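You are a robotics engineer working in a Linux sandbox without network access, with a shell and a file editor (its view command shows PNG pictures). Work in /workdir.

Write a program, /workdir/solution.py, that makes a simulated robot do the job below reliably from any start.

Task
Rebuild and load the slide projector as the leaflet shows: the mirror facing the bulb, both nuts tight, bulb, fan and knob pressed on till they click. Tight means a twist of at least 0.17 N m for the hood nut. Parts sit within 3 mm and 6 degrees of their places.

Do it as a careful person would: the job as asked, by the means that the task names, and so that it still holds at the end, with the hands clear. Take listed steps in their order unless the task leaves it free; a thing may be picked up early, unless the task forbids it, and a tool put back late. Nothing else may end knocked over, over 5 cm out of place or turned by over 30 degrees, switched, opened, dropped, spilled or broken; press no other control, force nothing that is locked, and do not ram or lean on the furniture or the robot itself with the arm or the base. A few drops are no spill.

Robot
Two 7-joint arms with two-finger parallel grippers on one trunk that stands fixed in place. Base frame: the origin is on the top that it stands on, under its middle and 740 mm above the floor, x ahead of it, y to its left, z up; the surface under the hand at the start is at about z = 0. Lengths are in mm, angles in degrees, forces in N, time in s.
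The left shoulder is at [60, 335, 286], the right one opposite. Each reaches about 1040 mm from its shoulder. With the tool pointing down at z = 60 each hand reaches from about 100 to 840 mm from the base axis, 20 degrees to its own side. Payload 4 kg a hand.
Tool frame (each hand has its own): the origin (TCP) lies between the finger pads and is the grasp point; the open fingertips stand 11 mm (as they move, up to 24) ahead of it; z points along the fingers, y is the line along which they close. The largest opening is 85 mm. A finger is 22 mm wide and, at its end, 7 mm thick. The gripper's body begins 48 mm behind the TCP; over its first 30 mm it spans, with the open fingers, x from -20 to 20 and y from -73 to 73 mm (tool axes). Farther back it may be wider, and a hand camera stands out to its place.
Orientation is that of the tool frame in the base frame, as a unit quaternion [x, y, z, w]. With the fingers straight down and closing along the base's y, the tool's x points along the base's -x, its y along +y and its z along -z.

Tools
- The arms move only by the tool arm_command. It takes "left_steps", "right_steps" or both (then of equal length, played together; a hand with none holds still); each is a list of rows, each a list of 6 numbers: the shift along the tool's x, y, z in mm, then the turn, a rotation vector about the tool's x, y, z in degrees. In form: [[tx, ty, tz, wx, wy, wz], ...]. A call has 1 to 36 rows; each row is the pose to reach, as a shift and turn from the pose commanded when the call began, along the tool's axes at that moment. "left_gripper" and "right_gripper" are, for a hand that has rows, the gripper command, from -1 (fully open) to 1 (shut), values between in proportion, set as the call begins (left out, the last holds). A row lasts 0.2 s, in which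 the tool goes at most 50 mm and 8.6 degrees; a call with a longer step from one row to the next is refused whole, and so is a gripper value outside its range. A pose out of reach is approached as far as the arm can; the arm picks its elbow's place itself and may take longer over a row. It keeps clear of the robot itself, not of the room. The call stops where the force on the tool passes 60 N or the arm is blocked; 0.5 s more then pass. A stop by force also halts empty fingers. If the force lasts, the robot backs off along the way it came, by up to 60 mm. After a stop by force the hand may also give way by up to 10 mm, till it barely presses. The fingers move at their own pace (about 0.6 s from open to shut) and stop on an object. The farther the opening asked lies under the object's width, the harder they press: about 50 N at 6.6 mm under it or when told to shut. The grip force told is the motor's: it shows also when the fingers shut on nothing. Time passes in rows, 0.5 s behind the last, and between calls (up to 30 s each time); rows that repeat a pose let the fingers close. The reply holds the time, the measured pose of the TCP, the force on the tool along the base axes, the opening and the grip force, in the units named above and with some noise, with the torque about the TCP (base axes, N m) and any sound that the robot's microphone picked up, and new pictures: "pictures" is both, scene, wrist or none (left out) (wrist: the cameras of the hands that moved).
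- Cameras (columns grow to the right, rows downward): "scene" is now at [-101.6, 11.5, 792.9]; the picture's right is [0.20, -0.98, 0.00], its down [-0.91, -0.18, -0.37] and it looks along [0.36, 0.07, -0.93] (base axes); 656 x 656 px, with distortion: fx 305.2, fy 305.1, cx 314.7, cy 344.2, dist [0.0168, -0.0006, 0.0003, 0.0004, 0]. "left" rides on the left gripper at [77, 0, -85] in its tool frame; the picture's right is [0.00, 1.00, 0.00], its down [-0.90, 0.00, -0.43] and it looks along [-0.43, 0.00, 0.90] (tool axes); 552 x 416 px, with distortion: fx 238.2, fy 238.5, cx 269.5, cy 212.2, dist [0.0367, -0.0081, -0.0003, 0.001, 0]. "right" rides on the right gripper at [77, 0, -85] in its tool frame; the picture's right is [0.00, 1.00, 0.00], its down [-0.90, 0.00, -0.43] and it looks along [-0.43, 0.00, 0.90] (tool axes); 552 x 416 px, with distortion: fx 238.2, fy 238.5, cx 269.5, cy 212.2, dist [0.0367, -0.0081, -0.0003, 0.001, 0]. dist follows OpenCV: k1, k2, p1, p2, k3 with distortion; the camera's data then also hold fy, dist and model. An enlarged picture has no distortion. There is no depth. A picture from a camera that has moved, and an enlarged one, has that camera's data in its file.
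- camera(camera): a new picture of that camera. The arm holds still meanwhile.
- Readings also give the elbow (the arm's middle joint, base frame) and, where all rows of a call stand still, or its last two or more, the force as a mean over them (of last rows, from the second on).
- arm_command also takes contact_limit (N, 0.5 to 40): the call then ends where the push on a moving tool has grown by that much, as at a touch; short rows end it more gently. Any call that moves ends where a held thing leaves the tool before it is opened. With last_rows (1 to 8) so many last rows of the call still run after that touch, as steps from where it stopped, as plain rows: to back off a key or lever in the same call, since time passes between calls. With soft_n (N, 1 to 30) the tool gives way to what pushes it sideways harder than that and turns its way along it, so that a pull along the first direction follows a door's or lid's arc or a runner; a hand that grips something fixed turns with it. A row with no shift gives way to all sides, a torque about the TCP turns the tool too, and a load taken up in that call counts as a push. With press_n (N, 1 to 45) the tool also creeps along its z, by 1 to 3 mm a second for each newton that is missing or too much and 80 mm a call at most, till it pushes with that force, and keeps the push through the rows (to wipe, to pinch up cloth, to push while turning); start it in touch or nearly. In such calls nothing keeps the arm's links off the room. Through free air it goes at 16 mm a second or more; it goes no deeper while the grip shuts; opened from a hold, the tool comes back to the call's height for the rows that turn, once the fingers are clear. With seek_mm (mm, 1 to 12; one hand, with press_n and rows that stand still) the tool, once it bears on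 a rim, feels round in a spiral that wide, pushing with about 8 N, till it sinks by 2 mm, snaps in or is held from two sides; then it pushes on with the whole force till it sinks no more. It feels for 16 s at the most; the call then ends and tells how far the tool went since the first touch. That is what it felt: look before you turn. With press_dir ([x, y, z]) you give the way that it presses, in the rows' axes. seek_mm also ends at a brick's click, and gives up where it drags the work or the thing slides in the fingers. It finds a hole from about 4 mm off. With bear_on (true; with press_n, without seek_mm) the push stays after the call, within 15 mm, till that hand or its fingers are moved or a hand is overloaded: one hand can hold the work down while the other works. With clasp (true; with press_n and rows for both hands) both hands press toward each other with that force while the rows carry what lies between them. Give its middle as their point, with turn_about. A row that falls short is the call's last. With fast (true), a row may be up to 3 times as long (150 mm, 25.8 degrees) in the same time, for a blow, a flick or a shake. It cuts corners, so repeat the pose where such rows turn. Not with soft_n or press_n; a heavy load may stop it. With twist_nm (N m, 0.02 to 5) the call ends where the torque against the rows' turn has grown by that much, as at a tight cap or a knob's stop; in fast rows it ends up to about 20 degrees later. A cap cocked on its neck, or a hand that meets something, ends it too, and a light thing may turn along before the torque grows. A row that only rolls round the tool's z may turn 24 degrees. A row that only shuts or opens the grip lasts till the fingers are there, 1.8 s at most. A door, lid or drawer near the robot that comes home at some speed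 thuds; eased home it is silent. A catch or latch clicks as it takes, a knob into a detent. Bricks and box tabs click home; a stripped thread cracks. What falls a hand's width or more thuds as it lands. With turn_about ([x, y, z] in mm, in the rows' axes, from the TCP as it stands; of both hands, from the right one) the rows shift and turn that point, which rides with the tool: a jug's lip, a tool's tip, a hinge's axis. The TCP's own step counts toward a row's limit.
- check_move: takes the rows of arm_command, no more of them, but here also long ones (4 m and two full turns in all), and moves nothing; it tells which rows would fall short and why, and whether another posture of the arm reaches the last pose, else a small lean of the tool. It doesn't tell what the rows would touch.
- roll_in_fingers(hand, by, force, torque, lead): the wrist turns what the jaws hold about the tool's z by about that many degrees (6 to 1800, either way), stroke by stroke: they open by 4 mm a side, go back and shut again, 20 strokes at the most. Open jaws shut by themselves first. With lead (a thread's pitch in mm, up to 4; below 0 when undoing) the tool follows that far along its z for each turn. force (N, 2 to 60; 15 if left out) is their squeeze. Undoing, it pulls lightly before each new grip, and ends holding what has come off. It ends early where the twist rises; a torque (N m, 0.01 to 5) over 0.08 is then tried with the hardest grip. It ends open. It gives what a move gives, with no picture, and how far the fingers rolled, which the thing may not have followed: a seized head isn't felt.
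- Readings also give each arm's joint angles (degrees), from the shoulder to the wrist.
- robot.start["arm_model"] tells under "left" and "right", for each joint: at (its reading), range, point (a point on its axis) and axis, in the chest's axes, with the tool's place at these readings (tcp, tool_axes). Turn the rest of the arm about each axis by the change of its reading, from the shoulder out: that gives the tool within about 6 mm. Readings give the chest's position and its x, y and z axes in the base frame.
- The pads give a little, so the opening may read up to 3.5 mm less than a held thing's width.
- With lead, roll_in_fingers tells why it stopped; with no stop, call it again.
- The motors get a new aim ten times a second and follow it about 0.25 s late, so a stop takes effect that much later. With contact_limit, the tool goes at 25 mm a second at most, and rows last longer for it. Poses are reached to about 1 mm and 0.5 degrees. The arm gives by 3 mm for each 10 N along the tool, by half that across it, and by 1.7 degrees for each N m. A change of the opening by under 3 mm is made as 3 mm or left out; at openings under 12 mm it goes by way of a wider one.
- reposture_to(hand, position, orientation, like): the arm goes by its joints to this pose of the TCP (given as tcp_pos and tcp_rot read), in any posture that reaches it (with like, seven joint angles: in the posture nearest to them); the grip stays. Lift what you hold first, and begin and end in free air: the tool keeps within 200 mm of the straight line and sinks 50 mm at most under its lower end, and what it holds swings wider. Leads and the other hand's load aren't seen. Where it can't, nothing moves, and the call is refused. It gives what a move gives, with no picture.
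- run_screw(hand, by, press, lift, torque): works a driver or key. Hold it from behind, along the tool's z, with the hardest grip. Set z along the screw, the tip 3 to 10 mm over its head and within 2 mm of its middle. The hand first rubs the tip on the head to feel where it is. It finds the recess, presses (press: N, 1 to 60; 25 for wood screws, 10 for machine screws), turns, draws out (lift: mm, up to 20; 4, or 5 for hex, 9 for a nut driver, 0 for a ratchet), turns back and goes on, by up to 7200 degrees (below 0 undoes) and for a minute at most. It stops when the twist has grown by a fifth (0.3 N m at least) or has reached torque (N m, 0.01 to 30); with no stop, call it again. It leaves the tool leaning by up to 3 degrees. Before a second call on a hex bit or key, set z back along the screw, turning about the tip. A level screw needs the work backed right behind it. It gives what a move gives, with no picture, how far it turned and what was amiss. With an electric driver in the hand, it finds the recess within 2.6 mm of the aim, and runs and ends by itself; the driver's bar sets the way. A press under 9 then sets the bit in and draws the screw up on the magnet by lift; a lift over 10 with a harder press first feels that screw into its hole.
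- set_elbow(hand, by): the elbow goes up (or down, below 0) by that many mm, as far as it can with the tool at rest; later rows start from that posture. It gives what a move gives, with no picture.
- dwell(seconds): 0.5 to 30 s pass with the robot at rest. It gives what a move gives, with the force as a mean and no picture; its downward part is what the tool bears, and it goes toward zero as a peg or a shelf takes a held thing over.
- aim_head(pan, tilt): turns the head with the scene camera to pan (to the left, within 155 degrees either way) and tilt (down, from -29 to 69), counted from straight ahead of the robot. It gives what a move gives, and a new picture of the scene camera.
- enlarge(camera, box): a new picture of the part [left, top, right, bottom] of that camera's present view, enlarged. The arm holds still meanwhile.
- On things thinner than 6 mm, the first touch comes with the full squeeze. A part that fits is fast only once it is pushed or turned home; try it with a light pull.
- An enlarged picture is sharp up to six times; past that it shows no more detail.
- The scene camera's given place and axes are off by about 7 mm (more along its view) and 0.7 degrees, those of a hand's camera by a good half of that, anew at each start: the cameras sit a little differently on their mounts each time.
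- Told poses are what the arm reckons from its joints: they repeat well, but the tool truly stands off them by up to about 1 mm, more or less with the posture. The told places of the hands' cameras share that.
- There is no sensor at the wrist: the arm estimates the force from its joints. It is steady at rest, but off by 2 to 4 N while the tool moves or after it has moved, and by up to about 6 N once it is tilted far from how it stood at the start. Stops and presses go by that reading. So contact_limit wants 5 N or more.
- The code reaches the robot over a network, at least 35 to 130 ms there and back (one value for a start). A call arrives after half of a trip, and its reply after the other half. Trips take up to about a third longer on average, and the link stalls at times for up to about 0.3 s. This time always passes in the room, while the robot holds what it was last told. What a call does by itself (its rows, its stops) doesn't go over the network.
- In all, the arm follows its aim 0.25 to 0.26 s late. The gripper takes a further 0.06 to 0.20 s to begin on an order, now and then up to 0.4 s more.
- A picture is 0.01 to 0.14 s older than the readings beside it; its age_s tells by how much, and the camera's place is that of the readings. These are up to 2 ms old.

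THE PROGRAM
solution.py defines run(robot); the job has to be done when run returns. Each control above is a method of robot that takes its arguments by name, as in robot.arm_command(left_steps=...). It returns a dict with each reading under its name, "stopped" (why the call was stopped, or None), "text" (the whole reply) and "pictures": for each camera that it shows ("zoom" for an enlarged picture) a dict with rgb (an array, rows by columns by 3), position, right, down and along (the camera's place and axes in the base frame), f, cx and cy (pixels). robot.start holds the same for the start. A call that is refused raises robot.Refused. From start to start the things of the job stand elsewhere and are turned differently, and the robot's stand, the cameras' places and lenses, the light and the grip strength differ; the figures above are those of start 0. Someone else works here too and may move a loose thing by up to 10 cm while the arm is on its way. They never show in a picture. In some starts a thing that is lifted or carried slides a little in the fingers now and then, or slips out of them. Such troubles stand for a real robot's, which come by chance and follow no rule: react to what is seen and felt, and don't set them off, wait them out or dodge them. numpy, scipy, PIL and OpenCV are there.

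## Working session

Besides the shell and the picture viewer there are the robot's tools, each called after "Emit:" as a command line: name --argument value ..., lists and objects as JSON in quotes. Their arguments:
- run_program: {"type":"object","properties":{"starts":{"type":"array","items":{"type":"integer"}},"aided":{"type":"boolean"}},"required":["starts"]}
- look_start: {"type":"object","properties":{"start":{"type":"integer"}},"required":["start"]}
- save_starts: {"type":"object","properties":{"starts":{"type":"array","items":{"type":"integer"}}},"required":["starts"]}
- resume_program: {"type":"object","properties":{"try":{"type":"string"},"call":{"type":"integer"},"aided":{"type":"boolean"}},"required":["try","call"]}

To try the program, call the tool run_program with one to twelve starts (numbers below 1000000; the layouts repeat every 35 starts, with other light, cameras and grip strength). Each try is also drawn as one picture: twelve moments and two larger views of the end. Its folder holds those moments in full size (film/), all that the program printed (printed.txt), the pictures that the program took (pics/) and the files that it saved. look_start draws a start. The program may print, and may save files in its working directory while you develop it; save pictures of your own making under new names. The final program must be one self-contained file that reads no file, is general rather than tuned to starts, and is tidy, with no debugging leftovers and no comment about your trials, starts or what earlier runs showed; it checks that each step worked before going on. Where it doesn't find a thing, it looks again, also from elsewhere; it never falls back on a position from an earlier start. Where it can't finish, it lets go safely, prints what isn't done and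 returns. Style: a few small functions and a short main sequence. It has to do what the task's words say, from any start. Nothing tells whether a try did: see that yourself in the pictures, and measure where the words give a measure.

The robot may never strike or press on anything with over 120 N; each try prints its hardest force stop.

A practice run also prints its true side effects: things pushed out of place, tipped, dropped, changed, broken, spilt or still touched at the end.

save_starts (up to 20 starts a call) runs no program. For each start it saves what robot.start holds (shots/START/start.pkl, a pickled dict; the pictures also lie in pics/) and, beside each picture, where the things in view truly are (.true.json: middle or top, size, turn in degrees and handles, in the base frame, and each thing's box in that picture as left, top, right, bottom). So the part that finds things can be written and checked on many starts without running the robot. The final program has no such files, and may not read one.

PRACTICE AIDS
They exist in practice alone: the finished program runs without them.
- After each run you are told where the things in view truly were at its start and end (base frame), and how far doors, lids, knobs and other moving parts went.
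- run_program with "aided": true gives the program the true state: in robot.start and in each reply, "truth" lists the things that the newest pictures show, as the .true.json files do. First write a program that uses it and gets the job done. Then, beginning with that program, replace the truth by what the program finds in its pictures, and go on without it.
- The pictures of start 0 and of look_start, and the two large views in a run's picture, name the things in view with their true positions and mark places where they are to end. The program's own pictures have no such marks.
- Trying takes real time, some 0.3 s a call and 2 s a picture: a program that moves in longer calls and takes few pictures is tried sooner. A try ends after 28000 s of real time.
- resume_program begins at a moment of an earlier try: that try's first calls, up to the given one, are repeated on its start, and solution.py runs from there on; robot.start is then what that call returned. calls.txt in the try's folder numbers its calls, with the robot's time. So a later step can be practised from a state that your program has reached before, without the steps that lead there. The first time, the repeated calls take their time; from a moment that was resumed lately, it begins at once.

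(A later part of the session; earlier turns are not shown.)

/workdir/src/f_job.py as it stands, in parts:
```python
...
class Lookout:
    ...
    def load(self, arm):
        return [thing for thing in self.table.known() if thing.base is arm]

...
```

```bash
cd /workdir; cat src/c_vision.py
```

```text
# ---------------------------------------------------------------- pictures

CAMERA = shift(77, 0, -85) @ turn(y=-25.55) @ turn(z=90)
RANDOM = np.random.default_rng(0)
PAINTS = {  # mean and spread of brightness, warmth and greenness, counted from the blue mat's
    'any': (0, 99, 0, 99, 0, 99), 'mat': (-.1, .5, 0, .1, 0, .04),
    'beige': (.15, .4, .5, .06, .03, .03), 'paper': (.2, .6, .45, .08, .02, .04),
    'grey': (-.35, .35, .31, .06, -.01, .03), 'pale': (0, .3, .32, .06, 0, .03), 'black': (-1.1, .45, .35, .2, -.01, .05),
    'white': (.3, .45, .44, .12, 0, .04), 'cream': (.5, .3, .47, .08, .03, .03), 'steel': (.25, .55, .37, .12, 0, .03),
    'wood': (-.4, .45, 1, .17, .04, .05), 'brass': (0, .8, 1.3, .55, .3, .14), 'orange': (-.5, .6, 1.8, .35, .03, .1),
    'green': (-.6, .6, .45, .25, .38, .16), 'red': (-.6, .6, 1.35, .25, -.28, .12),
    'blue': (-.5, .6, -.4, .25, -.08, .08), 'yellow': (-.2, .6, 1.7, .35, .42, .14), 'glare': (.85, .3, .45, .2, .05, .08),
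    'sky': (-.1, .6, -.1, .3, 0, .08), 'hill': (-1.2, .6, .6, .3, .2, .15), 'dull': (-1.2, .45, .55, .3, 0, .06),
    'shine': (0, 99, 0, 99, 0, 99)}


def paint_numbers(paints):
    return np.array([list(PAINTS).index(paint) for paint in paints], int)


def tones(rgb):
    """Brightness, warmth and greenness of colours."""
    return np.log(rgb + 6) @ np.float32([[1 / 3, 1, -.5], [1 / 3, 0, 1], [1 / 3, -1, -.5]])


def mat_tone(pictures):
    """The tone of the mat, the bluest thing in pictures of the table."""
    seen = np.vstack([tones(picture.rgb[::8, ::8]).reshape(-1, 3) for picture in pictures])
    return np.median(seen[seen[:, 1] < np.percentile(seen[:, 1], 35)], 0)


class Picture:
    """An enlarged picture of a hand camera, with the state of the hand that carried it."""

    def __init__(self, data, arm):
        self.arm, self.f, self.centre = arm, data['f'], np.array([data['cx'], data['cy']])
        self.rgb = cv2.GaussianBlur(data['rgb'].astype(np.float32), (0, 0), .8)
        axes = np.eye(4)
        axes[:3, :3] = Rotation.from_matrix(np.transpose([data['right'], data['down'], data['along']])).as_matrix()
        self.tool = at(arm.pose[:3, 3], axes @ inv(CAMERA))
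        self.fingers = union(block(*box, 'any') for box in hand_boxes(arm.opening)[[0, 1, 2, 4, 5, 6]] + [-1, 1] * 3)
        self.expect([])

    @property
    def view(self):
        """From the base frame to the camera's."""
        return inv(self.tool @ self.arm.eye)

    @cached_property
    def fits(self):
        """How well each paint fits each pixel, from 0 to 255."""
        seen = tones(self.rgb) - self.arm.mat
        seen[..., 0] = np.maximum(seen[..., 0], -1.3)
        fits = {name: np.uint8(255 * np.exp(-np.square((seen - paint[::2]) / paint[1::2]) @ np.float32([.3] * 3)))
                for name, paint in zip(PAINTS, np.float32(list(PAINTS.values())))}
        fits['brass'], fits['shine'] = np.maximum(fits['brass'], fits['glare'] // 5 * 4), 255 - fits['dull']
        return np.array(list(fits.values()))

    def fit(self, paints):
        return self.fits[paint_numbers(paints)].max(0) / np.float32(255)

    def explained(self, row, column, paint=None):
        """How well a paint, else the expected one, fits at these pixels, from 0 to 1."""
        return self.fits[self.paint[row, column] if paint is None else paint, row, column] / np.float32(255)

    def surprise(self, paints, size):
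        """How much better than what was expected these paints fit in a spot of some size round each pixel."""
        better = np.maximum(self.fit(paints) - self.explained(*np.indices(self.paint.shape, sparse=True)), 0)
        blur = size * self.f / inv(self.view)[2, 3] / 4
        return cv2.GaussianBlur(better, (0, 0), blur) - cv2.GaussianBlur(better, (0, 0), 2.5 * blur) / 2

    def pixels(self, points):
        return points[..., :2] / np.maximum(points[..., 2:], 1) * self.f + self.centre

    def inside(self, pixels):
        height, width = self.rgb.shape[:2]
        return (pixels[..., 0] > 2) & (pixels[..., 1] > 2) & (pixels[..., 0] < width - 3) & (pixels[..., 1] < height - 3)

    def lookup(self, points):
        """The rows and columns of points in the camera's frame, and whether they are in free sight."""
        pixels = self.pixels(points)
        inside = self.inside(pixels)
        column, row = np.moveaxis((pixels * inside[..., None] + .5).astype(int), -1, 0)
        return row, column, inside & (points[..., 2] < self.depth[row, column] + 2)

    def expect(self, shapes):
        """Draw the depth and the paint that the fingers and these shapes in the base frame should show."""
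        size = np.array(self.rgb.shape[1::-1])
        self.depth, self.paint = np.full(size[::-1], 1e4, np.float32), np.zeros(size[::-1], np.uint8)
        seen = union([self.fingers.moved(self.tool), *shapes]).moved(self.view)
        corners, distance = self.pixels(seen.quads), (seen.normals * seen.quads[:, 0]).sum(1)
        low, high = np.clip(corners.min(1), 0, size).astype(int), np.clip(corners.max(1) + 2, 0, size).astype(int)
        for i in np.flatnonzero((distance < -.1) & (high > low).all(1) & (seen.quads[..., 2].min(1) > 5)):
            area = np.s_[low[i, 1]:high[i, 1], low[i, 0]:high[i, 0]]
            row, column = np.ogrid[area]
            slope = seen.normals[i] @ [[1, 0, -self.centre[0]], [0, 1, -self.centre[1]], [0, 0, self.f]]
            depth = distance[i] * self.f / np.minimum(slope[0] * column + slope[1] * row + slope[2], -1e-6)
            mask = cv2.fillConvexPoly(np.zeros(depth.shape, np.uint8), np.int32((corners[i] - low[i]) * 16), 1, shift=4)
            mask = (mask > 0) & (depth < self.depth[area])
            self.depth[area][mask], self.paint[area][mask] = depth[mask], list(PAINTS).index(seen.paints[i])


def hidden(points, shape):
    """Which points the shape hides from a camera at the origin."""
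    depth = (shape.normals * shape.quads[:, 0]).sum(1)
    quads, normals, depth = shape.quads[depth < 0], shape.normals[depth < 0], depth[depth < 0]
    behind = (1 - depth / np.minimum(points @ normals.T, -1e-9)) * norm(points, axis=1)[:, None] > .4
    for i in range(4):
        behind &= points @ np.cross(quads[:, i], quads[:, i - 3]).T <= 1e-7
    return behind.any(1)


def outline(picture, shape, T):
    """Points on the edges of shape that show when it is at T in the camera's frame, and the normals there."""
    seen = shape.moved(T)
    facing = -(seen.sides * seen.edges[:, :1]).sum(2) / norm(seen.edges[:, :1], axis=2)
    shows = (facing.prod(1) < 0) | shape.marked & (facing.min(1) > .06)
    edges = seen.edges[shows & (seen.edges[:, :, 2].min(1) > 20)]
    ends = picture.pixels(edges)
    run = ends[:, 1] - ends[:, 0]
    length = np.r_[0, np.cumsum(norm(run, axis=1))]
    marks = np.arange(2, length[-1], 5)
    edge = np.searchsorted(length, marks) - 1
    share = ((marks - length[edge]) / np.diff(length)[edge])[:, None]
    points = edges[edge, 0] * (1 - share) + edges[edge, 1] * share
    keep = np.flatnonzero(picture.lookup(points)[2])
    keep = keep[~hidden(points[keep], seen)]
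    run = run[edge[keep]]
    return apply(inv(T), points[keep]), run[:, ::-1] * [1, -1] / norm(run, axis=1, keepdims=True)


def nearest_edges(picture, pixels, across, reach):
    """How far across from each pixel the picture has an edge, and how clear that edge is."""
    steps = np.arange(-reach - 1.5, reach + 1.6, .5)
    line = pixels[:, None] + across[:, None] * steps[:, None]
    along = across[:, None, ::-1] * [1.5, -1.5]
    colours = sum(cv2.remap(picture.rgb, (line + k * along).astype(np.float32), None, cv2.INTER_LINEAR,
                            borderMode=cv2.BORDER_REPLICATE) for k in (-1, 0, 1)) / 3
    slope = norm(colours[:, 4:] - colours[:, :-4], axis=2)
    before, here, after = slope[:, :-2], slope[:, 1:-1], slope[:, 2:]
    merit = (here > before) * (here >= after) * np.sqrt(here) * np.exp(-(steps[3:-3] / reach) ** 2)
    best = np.arange(len(pixels)), merit.argmax(1)
    offset = steps[3:-3][best[1]] + .25 * (before - after)[best] / np.minimum((before - 2 * here + after)[best], -1e-6)
    return offset, np.clip((here[best] - 5) / 12, 0, 1) * (merit[best] > 0)


def align(shape, pictures, place, spread, reaches):
    """Fit the edges of shape to the pictures.

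    place(x, picture) is the shape's pose in the camera's frame, for parameters x that lie within about
    spread of zero. reaches are the distances in mm to look for edges, round by round. Gives x and
    the share of the outline that was found.
    """
    x, prior = np.zeros(len(spread)), np.diag(1. / np.square(spread))
    for reach in reaches:
        rows = []
        for picture in pictures:
            points, across = outline(picture, shape, place(x, picture))
            if len(points):
                seen = apply(place(x, picture), points)
                pixels = picture.pixels(seen)
                span = np.clip(reach * picture.f / np.median(seen[:, 2]), 2, 30)
                slopes = [((picture.pixels(apply(place(x + step, picture), points)) - pixels) * across).sum(1) * 1e3
                          for step in np.eye(len(x)) * 1e-3]
                rows.append(np.c_[(*slopes, *nearest_edges(picture, pixels, across, span), [span] * len(points))])
        if not rows:
            return x, 0
        rows = np.vstack(rows)
        J, (offset, clear, span), step = rows[:, :-3], rows[:, -3:].T, 0 * x
        for k in range(8):
            weight = clear / (1 + ((offset - J @ step) / (span * (.25 + .5 ** (k + 1)))) ** 2) ** 2 / 4
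            step = np.linalg.solve(J.T @ (J * weight[:, None]) + prior, J.T @ (weight * offset) - prior @ x)
        x = x + step
    return x, (clear * (abs(offset - J @ step) < span / 2)).sum() / (len(clear) + 8)


def likeness(shape, poses, pictures, count, exact=False):
    """For each pose, how much better the shape there explains the pictures' colours than what was expected."""
    points, normals, paints = shape.scatter(count)
    points, normals, paints = (a[paints != 'any'] for a in (np.float32(points), np.float32(normals), paints))
    paints = paint_numbers(paints)
    gain, weight = np.zeros((2, len(poses)))
    for picture in pictures:
        T = np.float32(picture.view @ poses)
        near = np.flatnonzero(picture.inside(picture.pixels(T[:, :3, :3] @ points.mean(0) + T[:, :3, 3])) | (len(T) < 999))
        R = T[near, :3, :3].transpose(0, 2, 1)
        seen = points @ R + T[near, None, :3, 3]
        row, column, free = picture.lookup(seen)
        if exact:
            free &= [~hidden(S, shape.moved(U)) for S, U in zip(seen, T)]
        facing = np.maximum(-(normals @ R * seen).sum(2) / np.maximum(seen[..., 2], 1), 0) * free
        better = (picture.explained(row, column, paints) - picture.explained(row, column)) * (picture.paint[row, column] > 0)
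        gain[near] += (facing * better).sum(1)
        weight[near] += facing.sum(1)
    return gain / (weight + .05 * len(points) * min(len(pictures), 3))


def spill(shape, poses, pictures):
    """For each pose, how much of what lies just outside the shape's outline is not as expected."""
    compass = np.array([(np.cos(a), np.sin(a)) for a in np.arange(.1, 6.3, np.pi / 6)])
    odd, total = np.zeros((2, len(poses)))
    for picture in pictures:
        T = picture.view @ poses
        seen = shape.corners @ T[:, :3, :3].transpose(0, 2, 1) + T[:, None, :3, 3]
        rim = np.take_along_axis(seen, (picture.pixels(seen) @ compass.T).argmax(1)[..., None], 1)
        row, column, free = picture.lookup(rim + np.c_[compass * 4, [0] * len(compass)])
        odd += (free * (1 - picture.explained(row, column))).sum(1)
        total += free.sum(1)
    return (odd + 1) / (total + 2)


def jitter(poses, middle, spread):
    """The poses, shifted and turned at random about the shape's middle along the base's axes."""
    steps = RANDOM.normal(size=(len(poses), 6)) * spread
    R = Rotation.from_rotvec(steps[:, 3:], degrees=True).as_matrix() @ poses[:, :3, :3]
    poses = poses.copy()
    poses[:, :3, 3] += steps[:, :3] + (poses[:, :3, :3] - R) @ middle
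    poses[:, :3, :3] = R
    return poses


def distinct(poses, rating, middle, gap, count):
    """The best poses, leaving out near copies of better ones."""
    places, best, left = poses[:, :3, :3] @ middle + poses[:, :3, 3], [], np.argsort(-rating)
    while len(left) and len(best) < count:
        best.append(left[0])
        turned = norm(poses[left, :3, :3] - poses[left[0], :3, :3], axis=(1, 2)) > 1
        left = left[turned | (norm(places[left] - places[left[0]], axis=1) > gap)]
    return poses[best]


def search(shape, seeds, pictures, spread):
    """The likeliest few poses of shape, bred from the seeds by steps of about spread."""
    middle = shape.corners.mean(0)
    for count, keep in ((16, 15000), (80, 900)):
        if len(seeds) > keep:
            parts = np.array_split(seeds, len(seeds) * count // 99999 + 1)
            seeds = seeds[np.argsort(-np.concatenate([likeness(shape, part, pictures, count) for part in parts]))[:keep]]

    def rate(poses):
        return likeness(shape, poses, pictures, 400) - spill(shape, poses, pictures) / 2

    poses = np.float64(distinct(seeds, rate(seeds), middle, 4 * spread[0], 10))
    for scale in (1, 1, .6, .6, .3, .3, .15):
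        brood = jitter(np.repeat(poses, 30, 0), middle, np.multiply(spread, scale))
        brood[::30] = poses
        rating = rate(brood).reshape(-1, 30)
        poses = brood[np.arange(0, len(brood), 30) + rating.argmax(1)]
    return distinct(poses, rating.max(1), middle, 2 * spread[0], 4)


def vote(points, pictures, measure):
    """What the image measure(picture) tells of each point, on the whole, in the pictures that show it."""
    total, count = np.zeros((2, *points.shape[:-1]))
    for picture in pictures:
        row, column, free = picture.lookup(apply(picture.view, points))
        total += free * measure(picture)[row, column]
        count += free
    return total / (count + 1)


def grid(low, high, step, z=0):
    x, y = np.meshgrid(np.arange(low[0], high[0], step), np.arange(low[1], high[1], step), indexing='ij')
    return np.stack([x, y, np.full(x.shape, z)], -1)
```

Emit:
run_program --starts '[24,25,26,27,28,29]'

```text
start 24: the program ran to its end; ended at 1750 s after 540 calls; force stops 0; side effects: none; picture: runs/041_start24/film.png
truly, at the start (base frame, mm): projector body middle [293.0, -179.0, 58.0], turned 172.0 degrees; red-framed mirror middle [264.0, 40.0, 29.0], turned -90.0 degrees; condenser lens middle [263.0, 112.0, 29.0], turned -90.0 degrees; green heat filter middle [264.0, 76.0, 29.0], turned -90.0 degrees; condenser lens middle [264.0, 4.0, 29.0], turned -90.0 degrees; lamp hood middle [527.0, 69.0, 40.0], turned -127.0 degrees; projection lens middle [49.0, -470.0, 23.0], turned -79.0 degrees; slide magazine middle [428.0, -577.0, 13.0], turned -84.0 degrees; white photo slide middle [331.0, -462.0, 31.0], turned -91.0 degrees; blue photo slide middle [333.0, -366.0, 31.0], turned -91.0 degrees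; yellow photo slide middle [330.0, -526.0, 31.0], turned -91.0 degrees; green photo slide middle [333.0, -398.0, 31.0], turned -91.0 degrees; red photo slide middle [330.0, -494.0, 31.0], turned -91.0 degrees; orange photo slide middle [332.0, -430.0, 31.0], turned -91.0 degrees; projector bulb middle [109.0, 27.0, 9.0], turned -13.0 degrees; orange fan middle [356.0, 86.0, 16.0], turned -118.0 degrees
truly, at the end (base frame, mm): projector body middle [293.0, -179.0, 58.0], turned 172.0 degrees; red-framed mirror middle [363.0, -229.0, 63.0], turned 172.0 degrees; condenser lens middle [260.0, -215.0, 63.0], turned 172.0 degrees; green heat filter middle [283.0, -218.0, 63.0], turned 171.0 degrees; condenser lens middle [307.0, -222.0, 63.0], turned 172.0 degrees; lamp hood middle [339.0, -226.0, 80.0], turned 172.0 degrees; projection lens middle [187.0, -204.0, 64.0], turned 172.0 degrees; slide magazine middle [336.0, -130.0, 53.0], turned -8.0 degrees; white photo slide middle [381.0, -137.0, 69.0], turned -8.0 degrees; blue photo slide middle [363.0, -134.0, 69.0], turned -8.0 degrees; yellow photo slide middle [345.0, -131.0, 69.0], turned -8.0 degrees; green photo slide middle [327.0, -129.0, 69.0], turned -8.0 degrees; red photo slide middle [309.0, -126.0, 69.0], turned -8.0 degrees; orange photo slide middle [291.0, -123.0, 69.0], turned -8.0 degrees; orange fan middle [401.0, -235.0, 60.0], turned -152.0 degrees; focus knob middle [202.0, -111.0, 53.0], turned 154.0 degrees
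front condenser: it slipped out of the fingers
front nut: it slipped out of the fingers

start 25: the program ran to its end; ended at 1784 s after 556 calls; force stops 0; side effects: none; picture: runs/041_start25/film.png
truly, at the start (base frame, mm): projector body middle [273.0, -55.0, 58.0], turned -34.0 degrees; red-framed mirror middle [149.0, 252.0, 29.0], turned -88.0 degrees; condenser lens middle [147.0, 324.0, 29.0], turned -88.0 degrees; green heat filter middle [148.0, 288.0, 29.0], turned -88.0 degrees; condenser lens middle [150.0, 216.0, 29.0], turned -88.0 degrees; lamp hood middle [496.0, 311.0, 40.0], turned -75.0 degrees; projection lens middle [430.0, -318.0, 23.0], turned 176.0 degrees; slide magazine middle [548.0, -390.0, 13.0], turned -121.0 degrees; white photo slide middle [282.0, -364.0, 31.0], turned -102.0 degrees; blue photo slide middle [302.0, -270.0, 31.0], turned -102.0 degrees; yellow photo slide middle [268.0, -427.0, 31.0], turned -102.0 degrees; green photo slide middle [295.0, -302.0, 31.0], turned -102.0 degrees; red photo slide middle [275.0, -395.0, 31.0], turned -102.0 degrees; orange photo slide middle [289.0, -333.0, 31.0], turned -102.0 degrees; projector bulb middle [317.0, 249.0, 9.0], turned 9.0 degrees; orange fan middle [232.0, 388.0, 16.0], turned -137.0 degrees
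truly, at the end (base frame, mm): projector body middle [273.0, -55.0, 58.0], turned -34.0 degrees; condenser lens middle [319.0, -37.0, 63.0], turned -33.0 degrees; lamp hood middle [252.0, 7.0, 80.0], turned -34.0 degrees; projection lens middle [380.0, -78.0, 64.0], turned -34.0 degrees; slide magazine middle [214.0, -83.0, 53.0], turned -34.0 degrees; white photo slide middle [176.0, -58.0, 69.0], turned -34.0 degrees; blue photo slide middle [191.0, -68.0, 69.0], turned -34.0 degrees; yellow photo slide middle [206.0, -78.0, 69.0], turned -34.0 degrees; green photo slide middle [221.0, -88.0, 69.0], turned -34.0 degrees; red photo slide middle [236.0, -98.0, 69.0], turned -33.0 degrees; orange photo slide middle [251.0, -107.0, 69.0], turned -34.0 degrees; projector bulb middle [255.0, 5.0, 63.0], turned 39.0 degrees; focus knob middle [326.0, -156.0, 53.0], turned 44.0 degrees; hood nut middle [288.0, -61.0, 109.0], turned -10.0 degrees; hood nut middle [202.0, 81.0, 109.0], turned -139.0 degrees
front condenser: the right arm did not get there: it fell short
front nut: it slipped out of the fingers

start 26: the program ran to its end; ended at 1541 s after 494 calls; force stops 0; side effects: none; picture: runs/041_start26/film.png
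truly, at the start (base frame, mm): projector body middle [316.0, 9.0, 58.0], turned -10.0 degrees; red-framed mirror middle [213.0, 219.0, 29.0], turned -82.0 degrees; condenser lens middle [203.0, 291.0, 29.0], turned -82.0 degrees; green heat filter middle [208.0, 255.0, 29.0], turned -82.0 degrees; condenser lens middle [218.0, 184.0, 29.0], turned -82.0 degrees; lamp hood middle [372.0, 394.0, 40.0], turned 174.0 degrees; projection lens middle [286.0, -186.0, 23.0], turned 148.0 degrees; slide magazine middle [558.0, -429.0, 13.0], turned 7.0 degrees; white photo slide middle [281.0, -390.0, 31.0], turned -111.0 degrees; blue photo slide middle [315.0, -301.0, 31.0], turned -111.0 degrees; yellow photo slide middle [258.0, -450.0, 31.0], turned -111.0 degrees; green photo slide middle [304.0, -331.0, 31.0], turned -111.0 degrees; red photo slide middle [269.0, -420.0, 31.0], turned -111.0 degrees; orange photo slide middle [292.0, -361.0, 31.0], turned -111.0 degrees; projector bulb middle [542.0, 244.0, 9.0], turned -4.0 degrees; orange fan middle [458.0, 179.0, 16.0], turned 45.0 degrees
truly, at the end (base frame, mm): projector body middle [315.0, 9.0, 58.0], turned -10.0 degrees; lamp hood middle [272.0, 58.0, 80.0], turned -10.0 degrees; projection lens middle [422.0, 30.0, 64.0], turned -10.0 degrees; slide magazine middle [272.0, -40.0, 53.0], turned -11.0 degrees; white photo slide middle [227.0, -31.0, 69.0], turned 170.0 degrees; blue photo slide middle [245.0, -35.0, 69.0], turned -10.0 degrees; yellow photo slide middle [263.0, -38.0, 69.0], turned -11.0 degrees; green photo slide middle [281.0, -42.0, 69.0], turned 169.0 degrees; red photo slide middle [299.0, -44.0, 69.0], turned -11.0 degrees; orange photo slide middle [316.0, -48.0, 69.0], turned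 169.0 degrees; projector bulb middle [276.0, 57.0, 63.0], turned 76.0 degrees; orange fan middle [210.0, 69.0, 60.0], turned -11.0 degrees; focus knob middle [404.0, -63.0, 53.0], turned 25.0 degrees; hood nut middle [332.0, 9.0, 109.0], turned -53.0 degrees; hood nut middle [197.0, 106.0, 109.0], turned 110.0 degrees

start 27: the program ran to its end; ended at 1599 s after 525 calls; force stops 0; side effects: none; picture: runs/041_start27/film.png
truly, at the start (base frame, mm): projector body middle [309.0, -28.0, 58.0], turned -11.0 degrees; red-framed mirror middle [187.0, 265.0, 29.0], turned -94.0 degrees; condenser lens middle [192.0, 336.0, 29.0], turned -94.0 degrees; green heat filter middle [189.0, 300.0, 29.0], turned -94.0 degrees; condenser lens middle [184.0, 229.0, 29.0], turned -94.0 degrees; lamp hood middle [461.0, 315.0, 40.0], turned -178.0 degrees; projection lens middle [549.0, -313.0, 23.0], turned -145.0 degrees; slide magazine middle [366.0, -227.0, 13.0], turned -105.0 degrees; white photo slide middle [258.0, -321.0, 31.0], turned -94.0 degrees; blue photo slide middle [265.0, -225.0, 31.0], turned -94.0 degrees; yellow photo slide middle [254.0, -385.0, 31.0], turned -94.0 degrees; green photo slide middle [263.0, -257.0, 31.0], turned -94.0 degrees; red photo slide middle [256.0, -353.0, 31.0], turned -94.0 degrees; orange photo slide middle [261.0, -289.0, 31.0], turned -94.0 degrees; projector bulb middle [184.0, 149.0, 9.0], turned 117.0 degrees; orange fan middle [317.0, 275.0, 16.0], turned -37.0 degrees
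truly, at the end (base frame, mm): projector body middle [309.0, -28.0, 58.0], turned -11.0 degrees; lamp hood middle [265.0, 20.0, 80.0], turned -10.0 degrees; projection lens middle [415.0, -8.0, 64.0], turned -11.0 degrees; slide magazine middle [265.0, -78.0, 53.0], turned -11.0 degrees; white photo slide middle [221.0, -70.0, 69.0], turned -11.0 degrees; blue photo slide middle [239.0, -73.0, 69.0], turned -11.0 degrees; yellow photo slide middle [256.0, -77.0, 69.0], turned -11.0 degrees; green photo slide middle [274.0, -80.0, 69.0], turned -11.0 degrees; red photo slide middle [291.0, -83.0, 69.0], turned -10.0 degrees; orange photo slide middle [309.0, -87.0, 69.0], turned -11.0 degrees; orange fan middle [203.0, 32.0, 60.0], turned 34.0 degrees; focus knob middle [397.0, -101.0, 53.0], turned -65.0 degrees; hood nut middle [190.0, 69.0, 109.0], turned 159.0 degrees; hood nut middle [325.0, -28.0, 109.0], turned 124.0 degrees

start 28: the program ran to its end; ended at 3249 s after 1212 calls; force stops 0; side effects: sp lens on the floor; picture: runs/041_start28/film.png
truly, at the start (base frame, mm): projector body middle [245.0, 81.0, 58.0], turned 166.0 degrees; red-framed mirror middle [307.0, 408.0, 29.0], turned -91.0 degrees; condenser lens middle [308.0, 480.0, 29.0], turned -91.0 degrees; green heat filter middle [307.0, 444.0, 29.0], turned -91.0 degrees; condenser lens middle [306.0, 372.0, 29.0], turned -91.0 degrees; lamp hood middle [511.0, 422.0, 40.0], turned 79.0 degrees; projection lens middle [593.0, -249.0, 23.0], turned 82.0 degrees; slide magazine middle [60.0, -178.0, 13.0], turned 60.0 degrees; white photo slide middle [283.0, -280.0, 31.0], turned -110.0 degrees; blue photo slide middle [316.0, -190.0, 31.0], turned -110.0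 degrees; yellow photo slide middle [261.0, -340.0, 31.0], turned -110.0 degrees; green photo slide middle [305.0, -220.0, 31.0], turned -110.0 degrees; red photo slide middle [272.0, -310.0, 31.0], turned -110.0 degrees; orange photo slide middle [294.0, -250.0, 31.0], turned -110.0 degrees; projector bulb middle [238.0, 259.0, 9.0], turned 75.0 degrees; orange fan middle [145.0, 267.0, 16.0], turned -109.0 degrees
truly, at the end (base frame, mm): projector body middle [245.0, 81.0, 58.0], turned 166.0 degrees; condenser lens middle [208.0, 49.0, 63.0], turned 167.0 degrees; condenser lens middle [255.0, 37.0, 63.0], turned 166.0 degrees; lamp hood middle [286.0, 29.0, 80.0], turned 166.0 degrees; projection lens middle [362.0, -870.0, -717.0], turned -131.0 degrees; slide magazine middle [60.0, -178.0, 13.0], turned 60.0 degrees; white photo slide middle [283.0, -280.0, 31.0], turned -110.0 degrees; blue photo slide middle [316.0, -190.0, 31.0], turned -110.0 degrees; yellow photo slide middle [261.0, -340.0, 31.0], turned -110.0 degrees; green photo slide middle [305.0, -220.0, 31.0], turned -110.0 degrees; red photo slide middle [272.0, -310.0, 31.0], turned -110.0 degrees; orange photo slide middle [294.0, -250.0, 31.0], turned -110.0 degrees; focus knob middle [161.0, 158.0, 53.0], turned 179.0 degrees; hood nut middle [357.0, -23.0, 109.0], turned -127.0 degrees; hood nut middle [229.0, 82.0, 109.0], turned 71.0 degrees; lens rack middle [306.0, 426.0, 10.0], turned -91.0 degrees
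bulb: the bulb is not in the fingers
lens: the lens is not to be seen
lens: the lens is out of reach
lens: the lens is out of reach
lens: the lens is not to be seen
lens: the lens is not to be seen
lens: the lens is not to be seen
lens: the lens is not to be seen
lens: the lens is not to be seen
lens: the lens is not to be seen
lens: the lens is not to be seen
lens: the lens is not to be seen
Stopped, as the lens is not in its place. Not done: lens, magazine, white slide, blue slide, yellow slide, green slide, red slide, orange slide.

start 29: the program ran to its end; ended at 1535 s after 488 calls; force stops 0; side effects: none; picture: runs/041_start29/film.png
truly, at the start (base frame, mm): projector body middle [292.0, 61.0, 58.0], turned -170.0 degrees; red-framed mirror middle [263.0, 358.0, 29.0], turned -94.0 degrees; condenser lens middle [268.0, 430.0, 29.0], turned -94.0 degrees; green heat filter middle [265.0, 394.0, 29.0], turned -94.0 degrees; condenser lens middle [260.0, 322.0, 29.0], turned -94.0 degrees; lamp hood middle [525.0, 348.0, 40.0], turned 17.0 degrees; projection lens middle [400.0, -366.0, 23.0], turned -58.0 degrees; slide magazine middle [362.0, -204.0, 13.0], turned -70.0 degrees; white photo slide middle [255.0, -261.0, 31.0], turned -92.0 degrees; blue photo slide middle [258.0, -165.0, 31.0], turned -92.0 degrees; yellow photo slide middle [253.0, -325.0, 31.0], turned -92.0 degrees; green photo slide middle [257.0, -197.0, 31.0], turned -92.0 degrees; red photo slide middle [254.0, -293.0, 31.0], turned -92.0 degrees; orange photo slide middle [256.0, -229.0, 31.0], turned -92.0 degrees; projector bulb middle [167.0, 223.0, 9.0], turned -55.0 degrees; orange fan middle [441.0, 479.0, 16.0], turned -8.0 degrees
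truly, at the end (base frame, mm): projector body middle [292.0, 61.0, 58.0], turned -170.0 degrees; red-framed mirror middle [374.0, 36.0, 63.0], turned -170.0 degrees; condenser lens middle [271.0, 16.0, 63.0], turned -170.0 degrees; green heat filter middle [295.0, 21.0, 63.0], turned -169.0 degrees; condenser lens middle [319.0, 26.0, 63.0], turned -170.0 degrees; lamp hood middle [350.0, 31.0, 80.0], turned -170.0 degrees; projection lens middle [196.0, 4.0, 64.0], turned -169.0 degrees; slide magazine middle [317.0, 122.0, 53.0], turned 10.0 degrees; white photo slide middle [362.0, 130.0, 69.0], turned 10.0 degrees; blue photo slide middle [344.0, 127.0, 69.0], turned 10.0 degrees; yellow photo slide middle [326.0, 124.0, 69.0], turned 10.0 degrees; green photo slide middle [309.0, 120.0, 69.0], turned 10.0 degrees; red photo slide middle [291.0, 117.0, 69.0], turned 10.0 degrees; orange photo slide middle [273.0, 114.0, 69.0], turned 10.0 degrees; orange fan middle [412.0, 42.0, 60.0], turned -81.0 degrees; focus knob middle [184.0, 98.0, 53.0], turned 90.0 degrees
```

View /workdir/runs/041_start28/film.png

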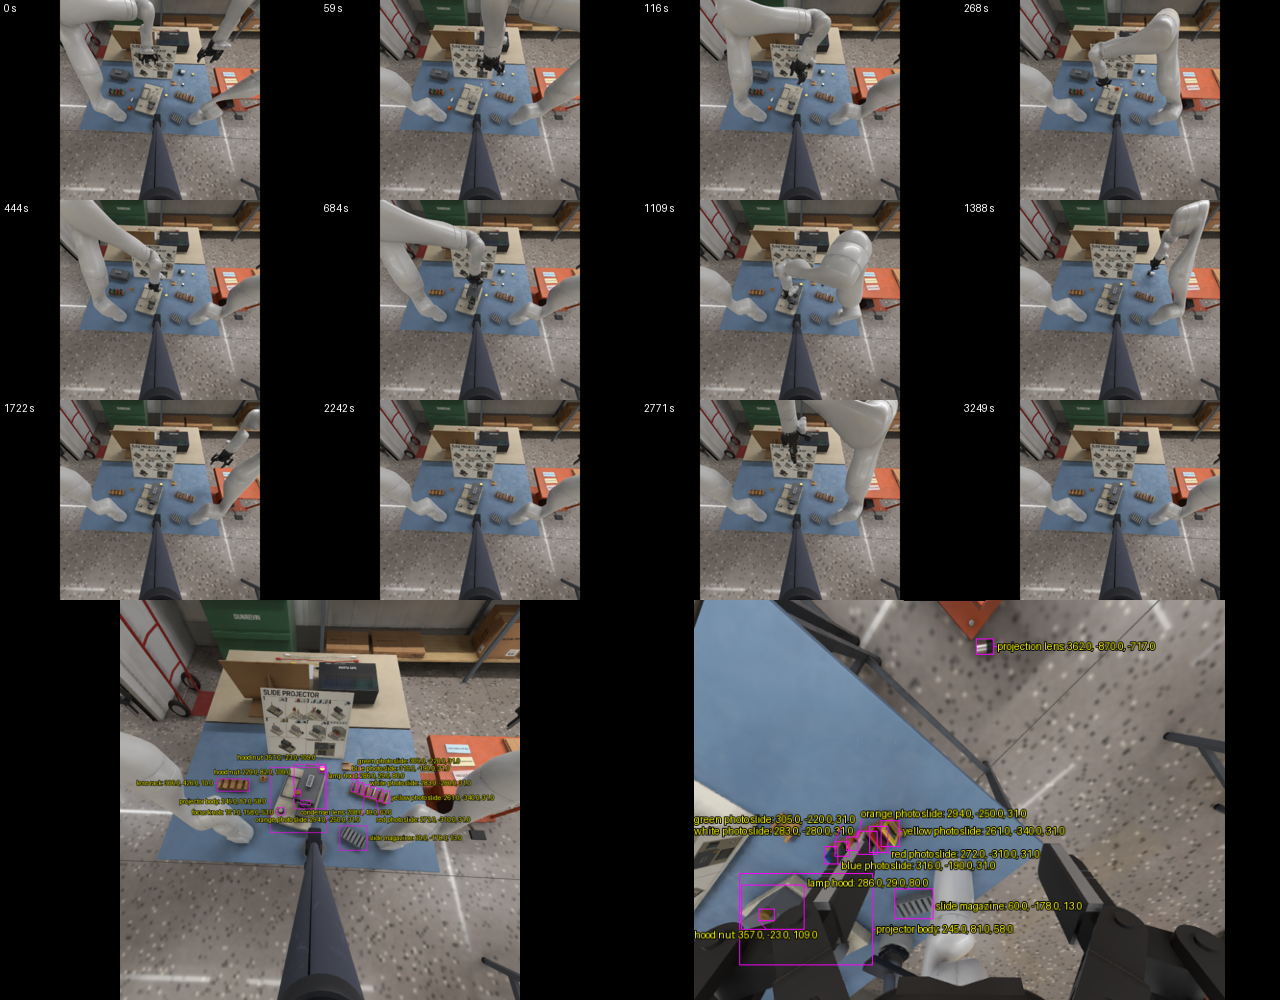

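```bash
cd /workdir; ls runs/041_start28 | head; ls runs/041_start28/pics | wc -l; head -c 600 runs/041_start28/calls.txt; grep -n -i "thud\|heard\|left the" runs/041_start28/calls.txt | head -20
```

```text
calls.txt
film
film.png
pics
printed.txt
solution.py
898
1 7.7 s reposture_to
2 15.9 s reposture_to
3 18.4 s arm_command
4 20.8 s arm_command
5 20.9 s enlarge
6 21.0 s enlarge
7 25.0 s arm_command
8 25.1 s enlarge
9 25.2 s enlarge
10 27.9 s arm_command
11 30.3 s arm_command
12 30.4 s enlarge
13 30.5 s enlarge
14 34.3 s arm_command
15 36.9 s arm_command
16 39.3 s arm_command
17 39.4 s enlarge
18 39.5 s enlarge
19 43.6 s arm_command
20 43.6 s enlarge
21 43.7 s enlarge
22 46.4 s arm_command
23 49.0 s arm_command
24 49.1 s enlarge
25 49.2 s enlarge
26 58.8 s arm_command
27 61.0 s arm_command
28 61.1 s enlarge
29 63.8 s arm_command
30 65.4 s set_elbow
31
```

```bash
cd /workdir; awk '$2>1130 && $2<1420' runs/041_start28/calls.txt | awk '{printf "%s:%s:%s ", $1,$2,substr($4,1,3)}'; echo; ls runs/041_start28/pics | grep png | sed -n '1,3p;100,175p' | tr '\n' ' '; cat runs/041_start28/pics/$(ls runs/041_start28/pics | grep json | sed -n 120p)
```

```text
329:1148.9:rol 330:1150.5:arm 331:1154.1:arm 332:1156.4:arm 333:1158.6:arm 334:1158.7:enl 335:1161.8:arm 336:1162.8:arm 337:1164.8:arm 338:1166.2:arm 339:1169.0:arm 340:1177.0:arm 341:1179.6:arm 342:1179.7:enl 343:1182.2:arm 344:1182.3:enl 345:1184.2:arm 346:1187.0:arm 347:1188.4:arm 348:1190.4:arm 349:1193.1:arm 350:1195.7:arm 351:1199.2:arm 352:1201.8:arm 353:1203.3:arm 354:1226.0:arm 355:1228.9:arm 356:1232.7:arm 357:1235.1:arm 358:1238.6:arm 359:1238.7:enl 360:1242.8:arm 361:1246.6:arm 362:1246.7:enl 363:1249.5:arm 364:1252.1:arm 365:1254.7:arm 366:1254.8:enl 367:1279.9:arm 368:1282.5:arm 369:1286.2:arm 370:1288.6:arm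 371:1292.2:arm 372:1292.3:enl 373:1296.4:arm 374:1300.2:arm 375:1300.3:enl 376:1303.2:arm 377:1305.8:arm 378:1308.4:arm 379:1308.5:enl 380:1333.2:arm 381:1335.9:arm 382:1339.9:arm 383:1342.3:arm 384:1345.9:arm 385:1346.0:enl 386:1349.5:arm 387:1349.6:enl 388:1353.3:arm 389:1357.3:arm 390:1360.7:arm 391:1362.2:set 392:1362.2:enl 393:1387.5:arm 394:1390.0:arm 395:1394.0:arm 396:1396.4:arm 397:1399.8:arm 398:1402.2:arm 399:1402.3:enl 400:1405.8:arm 401:1405.9:enl 402:1409.6:arm 403:1413.7:arm 404:1417.1:arm 405:1417.2:enl 
000_left.png 000_right.png 000_scene.png 1137_zoom.png 1139_zoom.png 1142_zoom.png 1146_zoom.png 1147_zoom.png 1149_zoom.png 1150_zoom.png 1153_zoom.png 1154_zoom.png 1158_zoom.png 1159_zoom.png 1161_zoom.png 1162_zoom.png 1165_zoom.png 1166_zoom.png 1168_zoom.png 1170_zoom.png 1173_zoom.png 1178_zoom.png 1179_zoom.png 1181_zoom.png 1182_zoom.png 1185_zoom.png 1186_zoom.png 1190_zoom.png 1191_zoom.png 1193_zoom.png 1194_zoom.png 1197_zoom.png 1198_zoom.png 1201_zoom.png 1203_zoom.png 1206_zoom.png 1210_zoom.png 1212_zoom.png 1215_zoom.png 1219_zoom.png 1220_zoom.png 1222_zoom.png 1223_zoom.png 1226_zoom.png 1227_zoom.png 1231_zoom.png 1232_zoom.png 1234_zoom.png 1235_zoom.png 1238_zoom.png 1239_zoom.png 1241_zoom.png 1243_zoom.png 1246_zoom.png 1250_zoom.png 1251_zoom.png 1253_zoom.png 1254_zoom.png 1257_zoom.png 1258_zoom.png 1262_zoom.png 1263_zoom.png 1265_zoom.png 1266_zoom.png 1269_zoom.png 1270_zoom.png 1272_zoom.png 1274_zoom.png 1277_zoom.png 128_zoom.png 139_zoom.png 141_zoom.png 144_zoom.png 148_zoom.png 156_zoom.png 158_zoom.png 167_zoom.png 170_zoom.png 172_zoom.png {"position": [393.5, 54.9, 498.1], "right": [1.0, 0.0039, -0.0097], "down": [0.0064, -0.958, 0.2868], "along": [-0.0082, -0.2868, -0.9579], "f": 406.9, "cx": 447.1, "cy": 352.8, "age_s":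 0.044}
```

```bash
cd /workdir; cat > sheet.py <<'EOF'
import sys,glob,os,cv2,numpy as np,json
run=sys.argv[1]; a,b=int(sys.argv[2]),int(sys.argv[3]); cols=int(sys.argv[4]) if len(sys.argv)>4 else 4
fs=sorted([f for f in glob.glob(f'runs/{run}/pics/*_zoom.png') if a<=int(os.path.basename(f).split('_')[0])<=b],key=lambda f:int(os.path.basename(f).split('_')[0]))
ims=[]
for f in fs:
    im=cv2.resize(cv2.imread(f),(400,301)); j=json.load(open(f[:-3]+'json'))
    cv2.putText(im,os.path.basename(f).split('_')[0]+' '+str([round(x) for x in j['position']]),(4,16),0,.5,(0,255,255),1); ims.append(im)
ims+=[0*ims[0]]*(-len(ims)%cols)
cv2.imwrite('tmp/m.jpg',np.vstack([np.hstack(ims[i:i+cols]) for i in range(0,len(ims),cols)])); print(len(fs))
EOF
ls runs/041_start28/pics | grep zoom.png | sed 's/_zoom.png//' | sort -n | awk '$1>340 && $1<480' | tr '\n' ' '; python3 sheet.py 041_start28 385 470 4
```

```text
353 361 363 383 392 394 410 413 417 423 427 431 437 439 444 452 454 458 465 468 471 477 479 16
```

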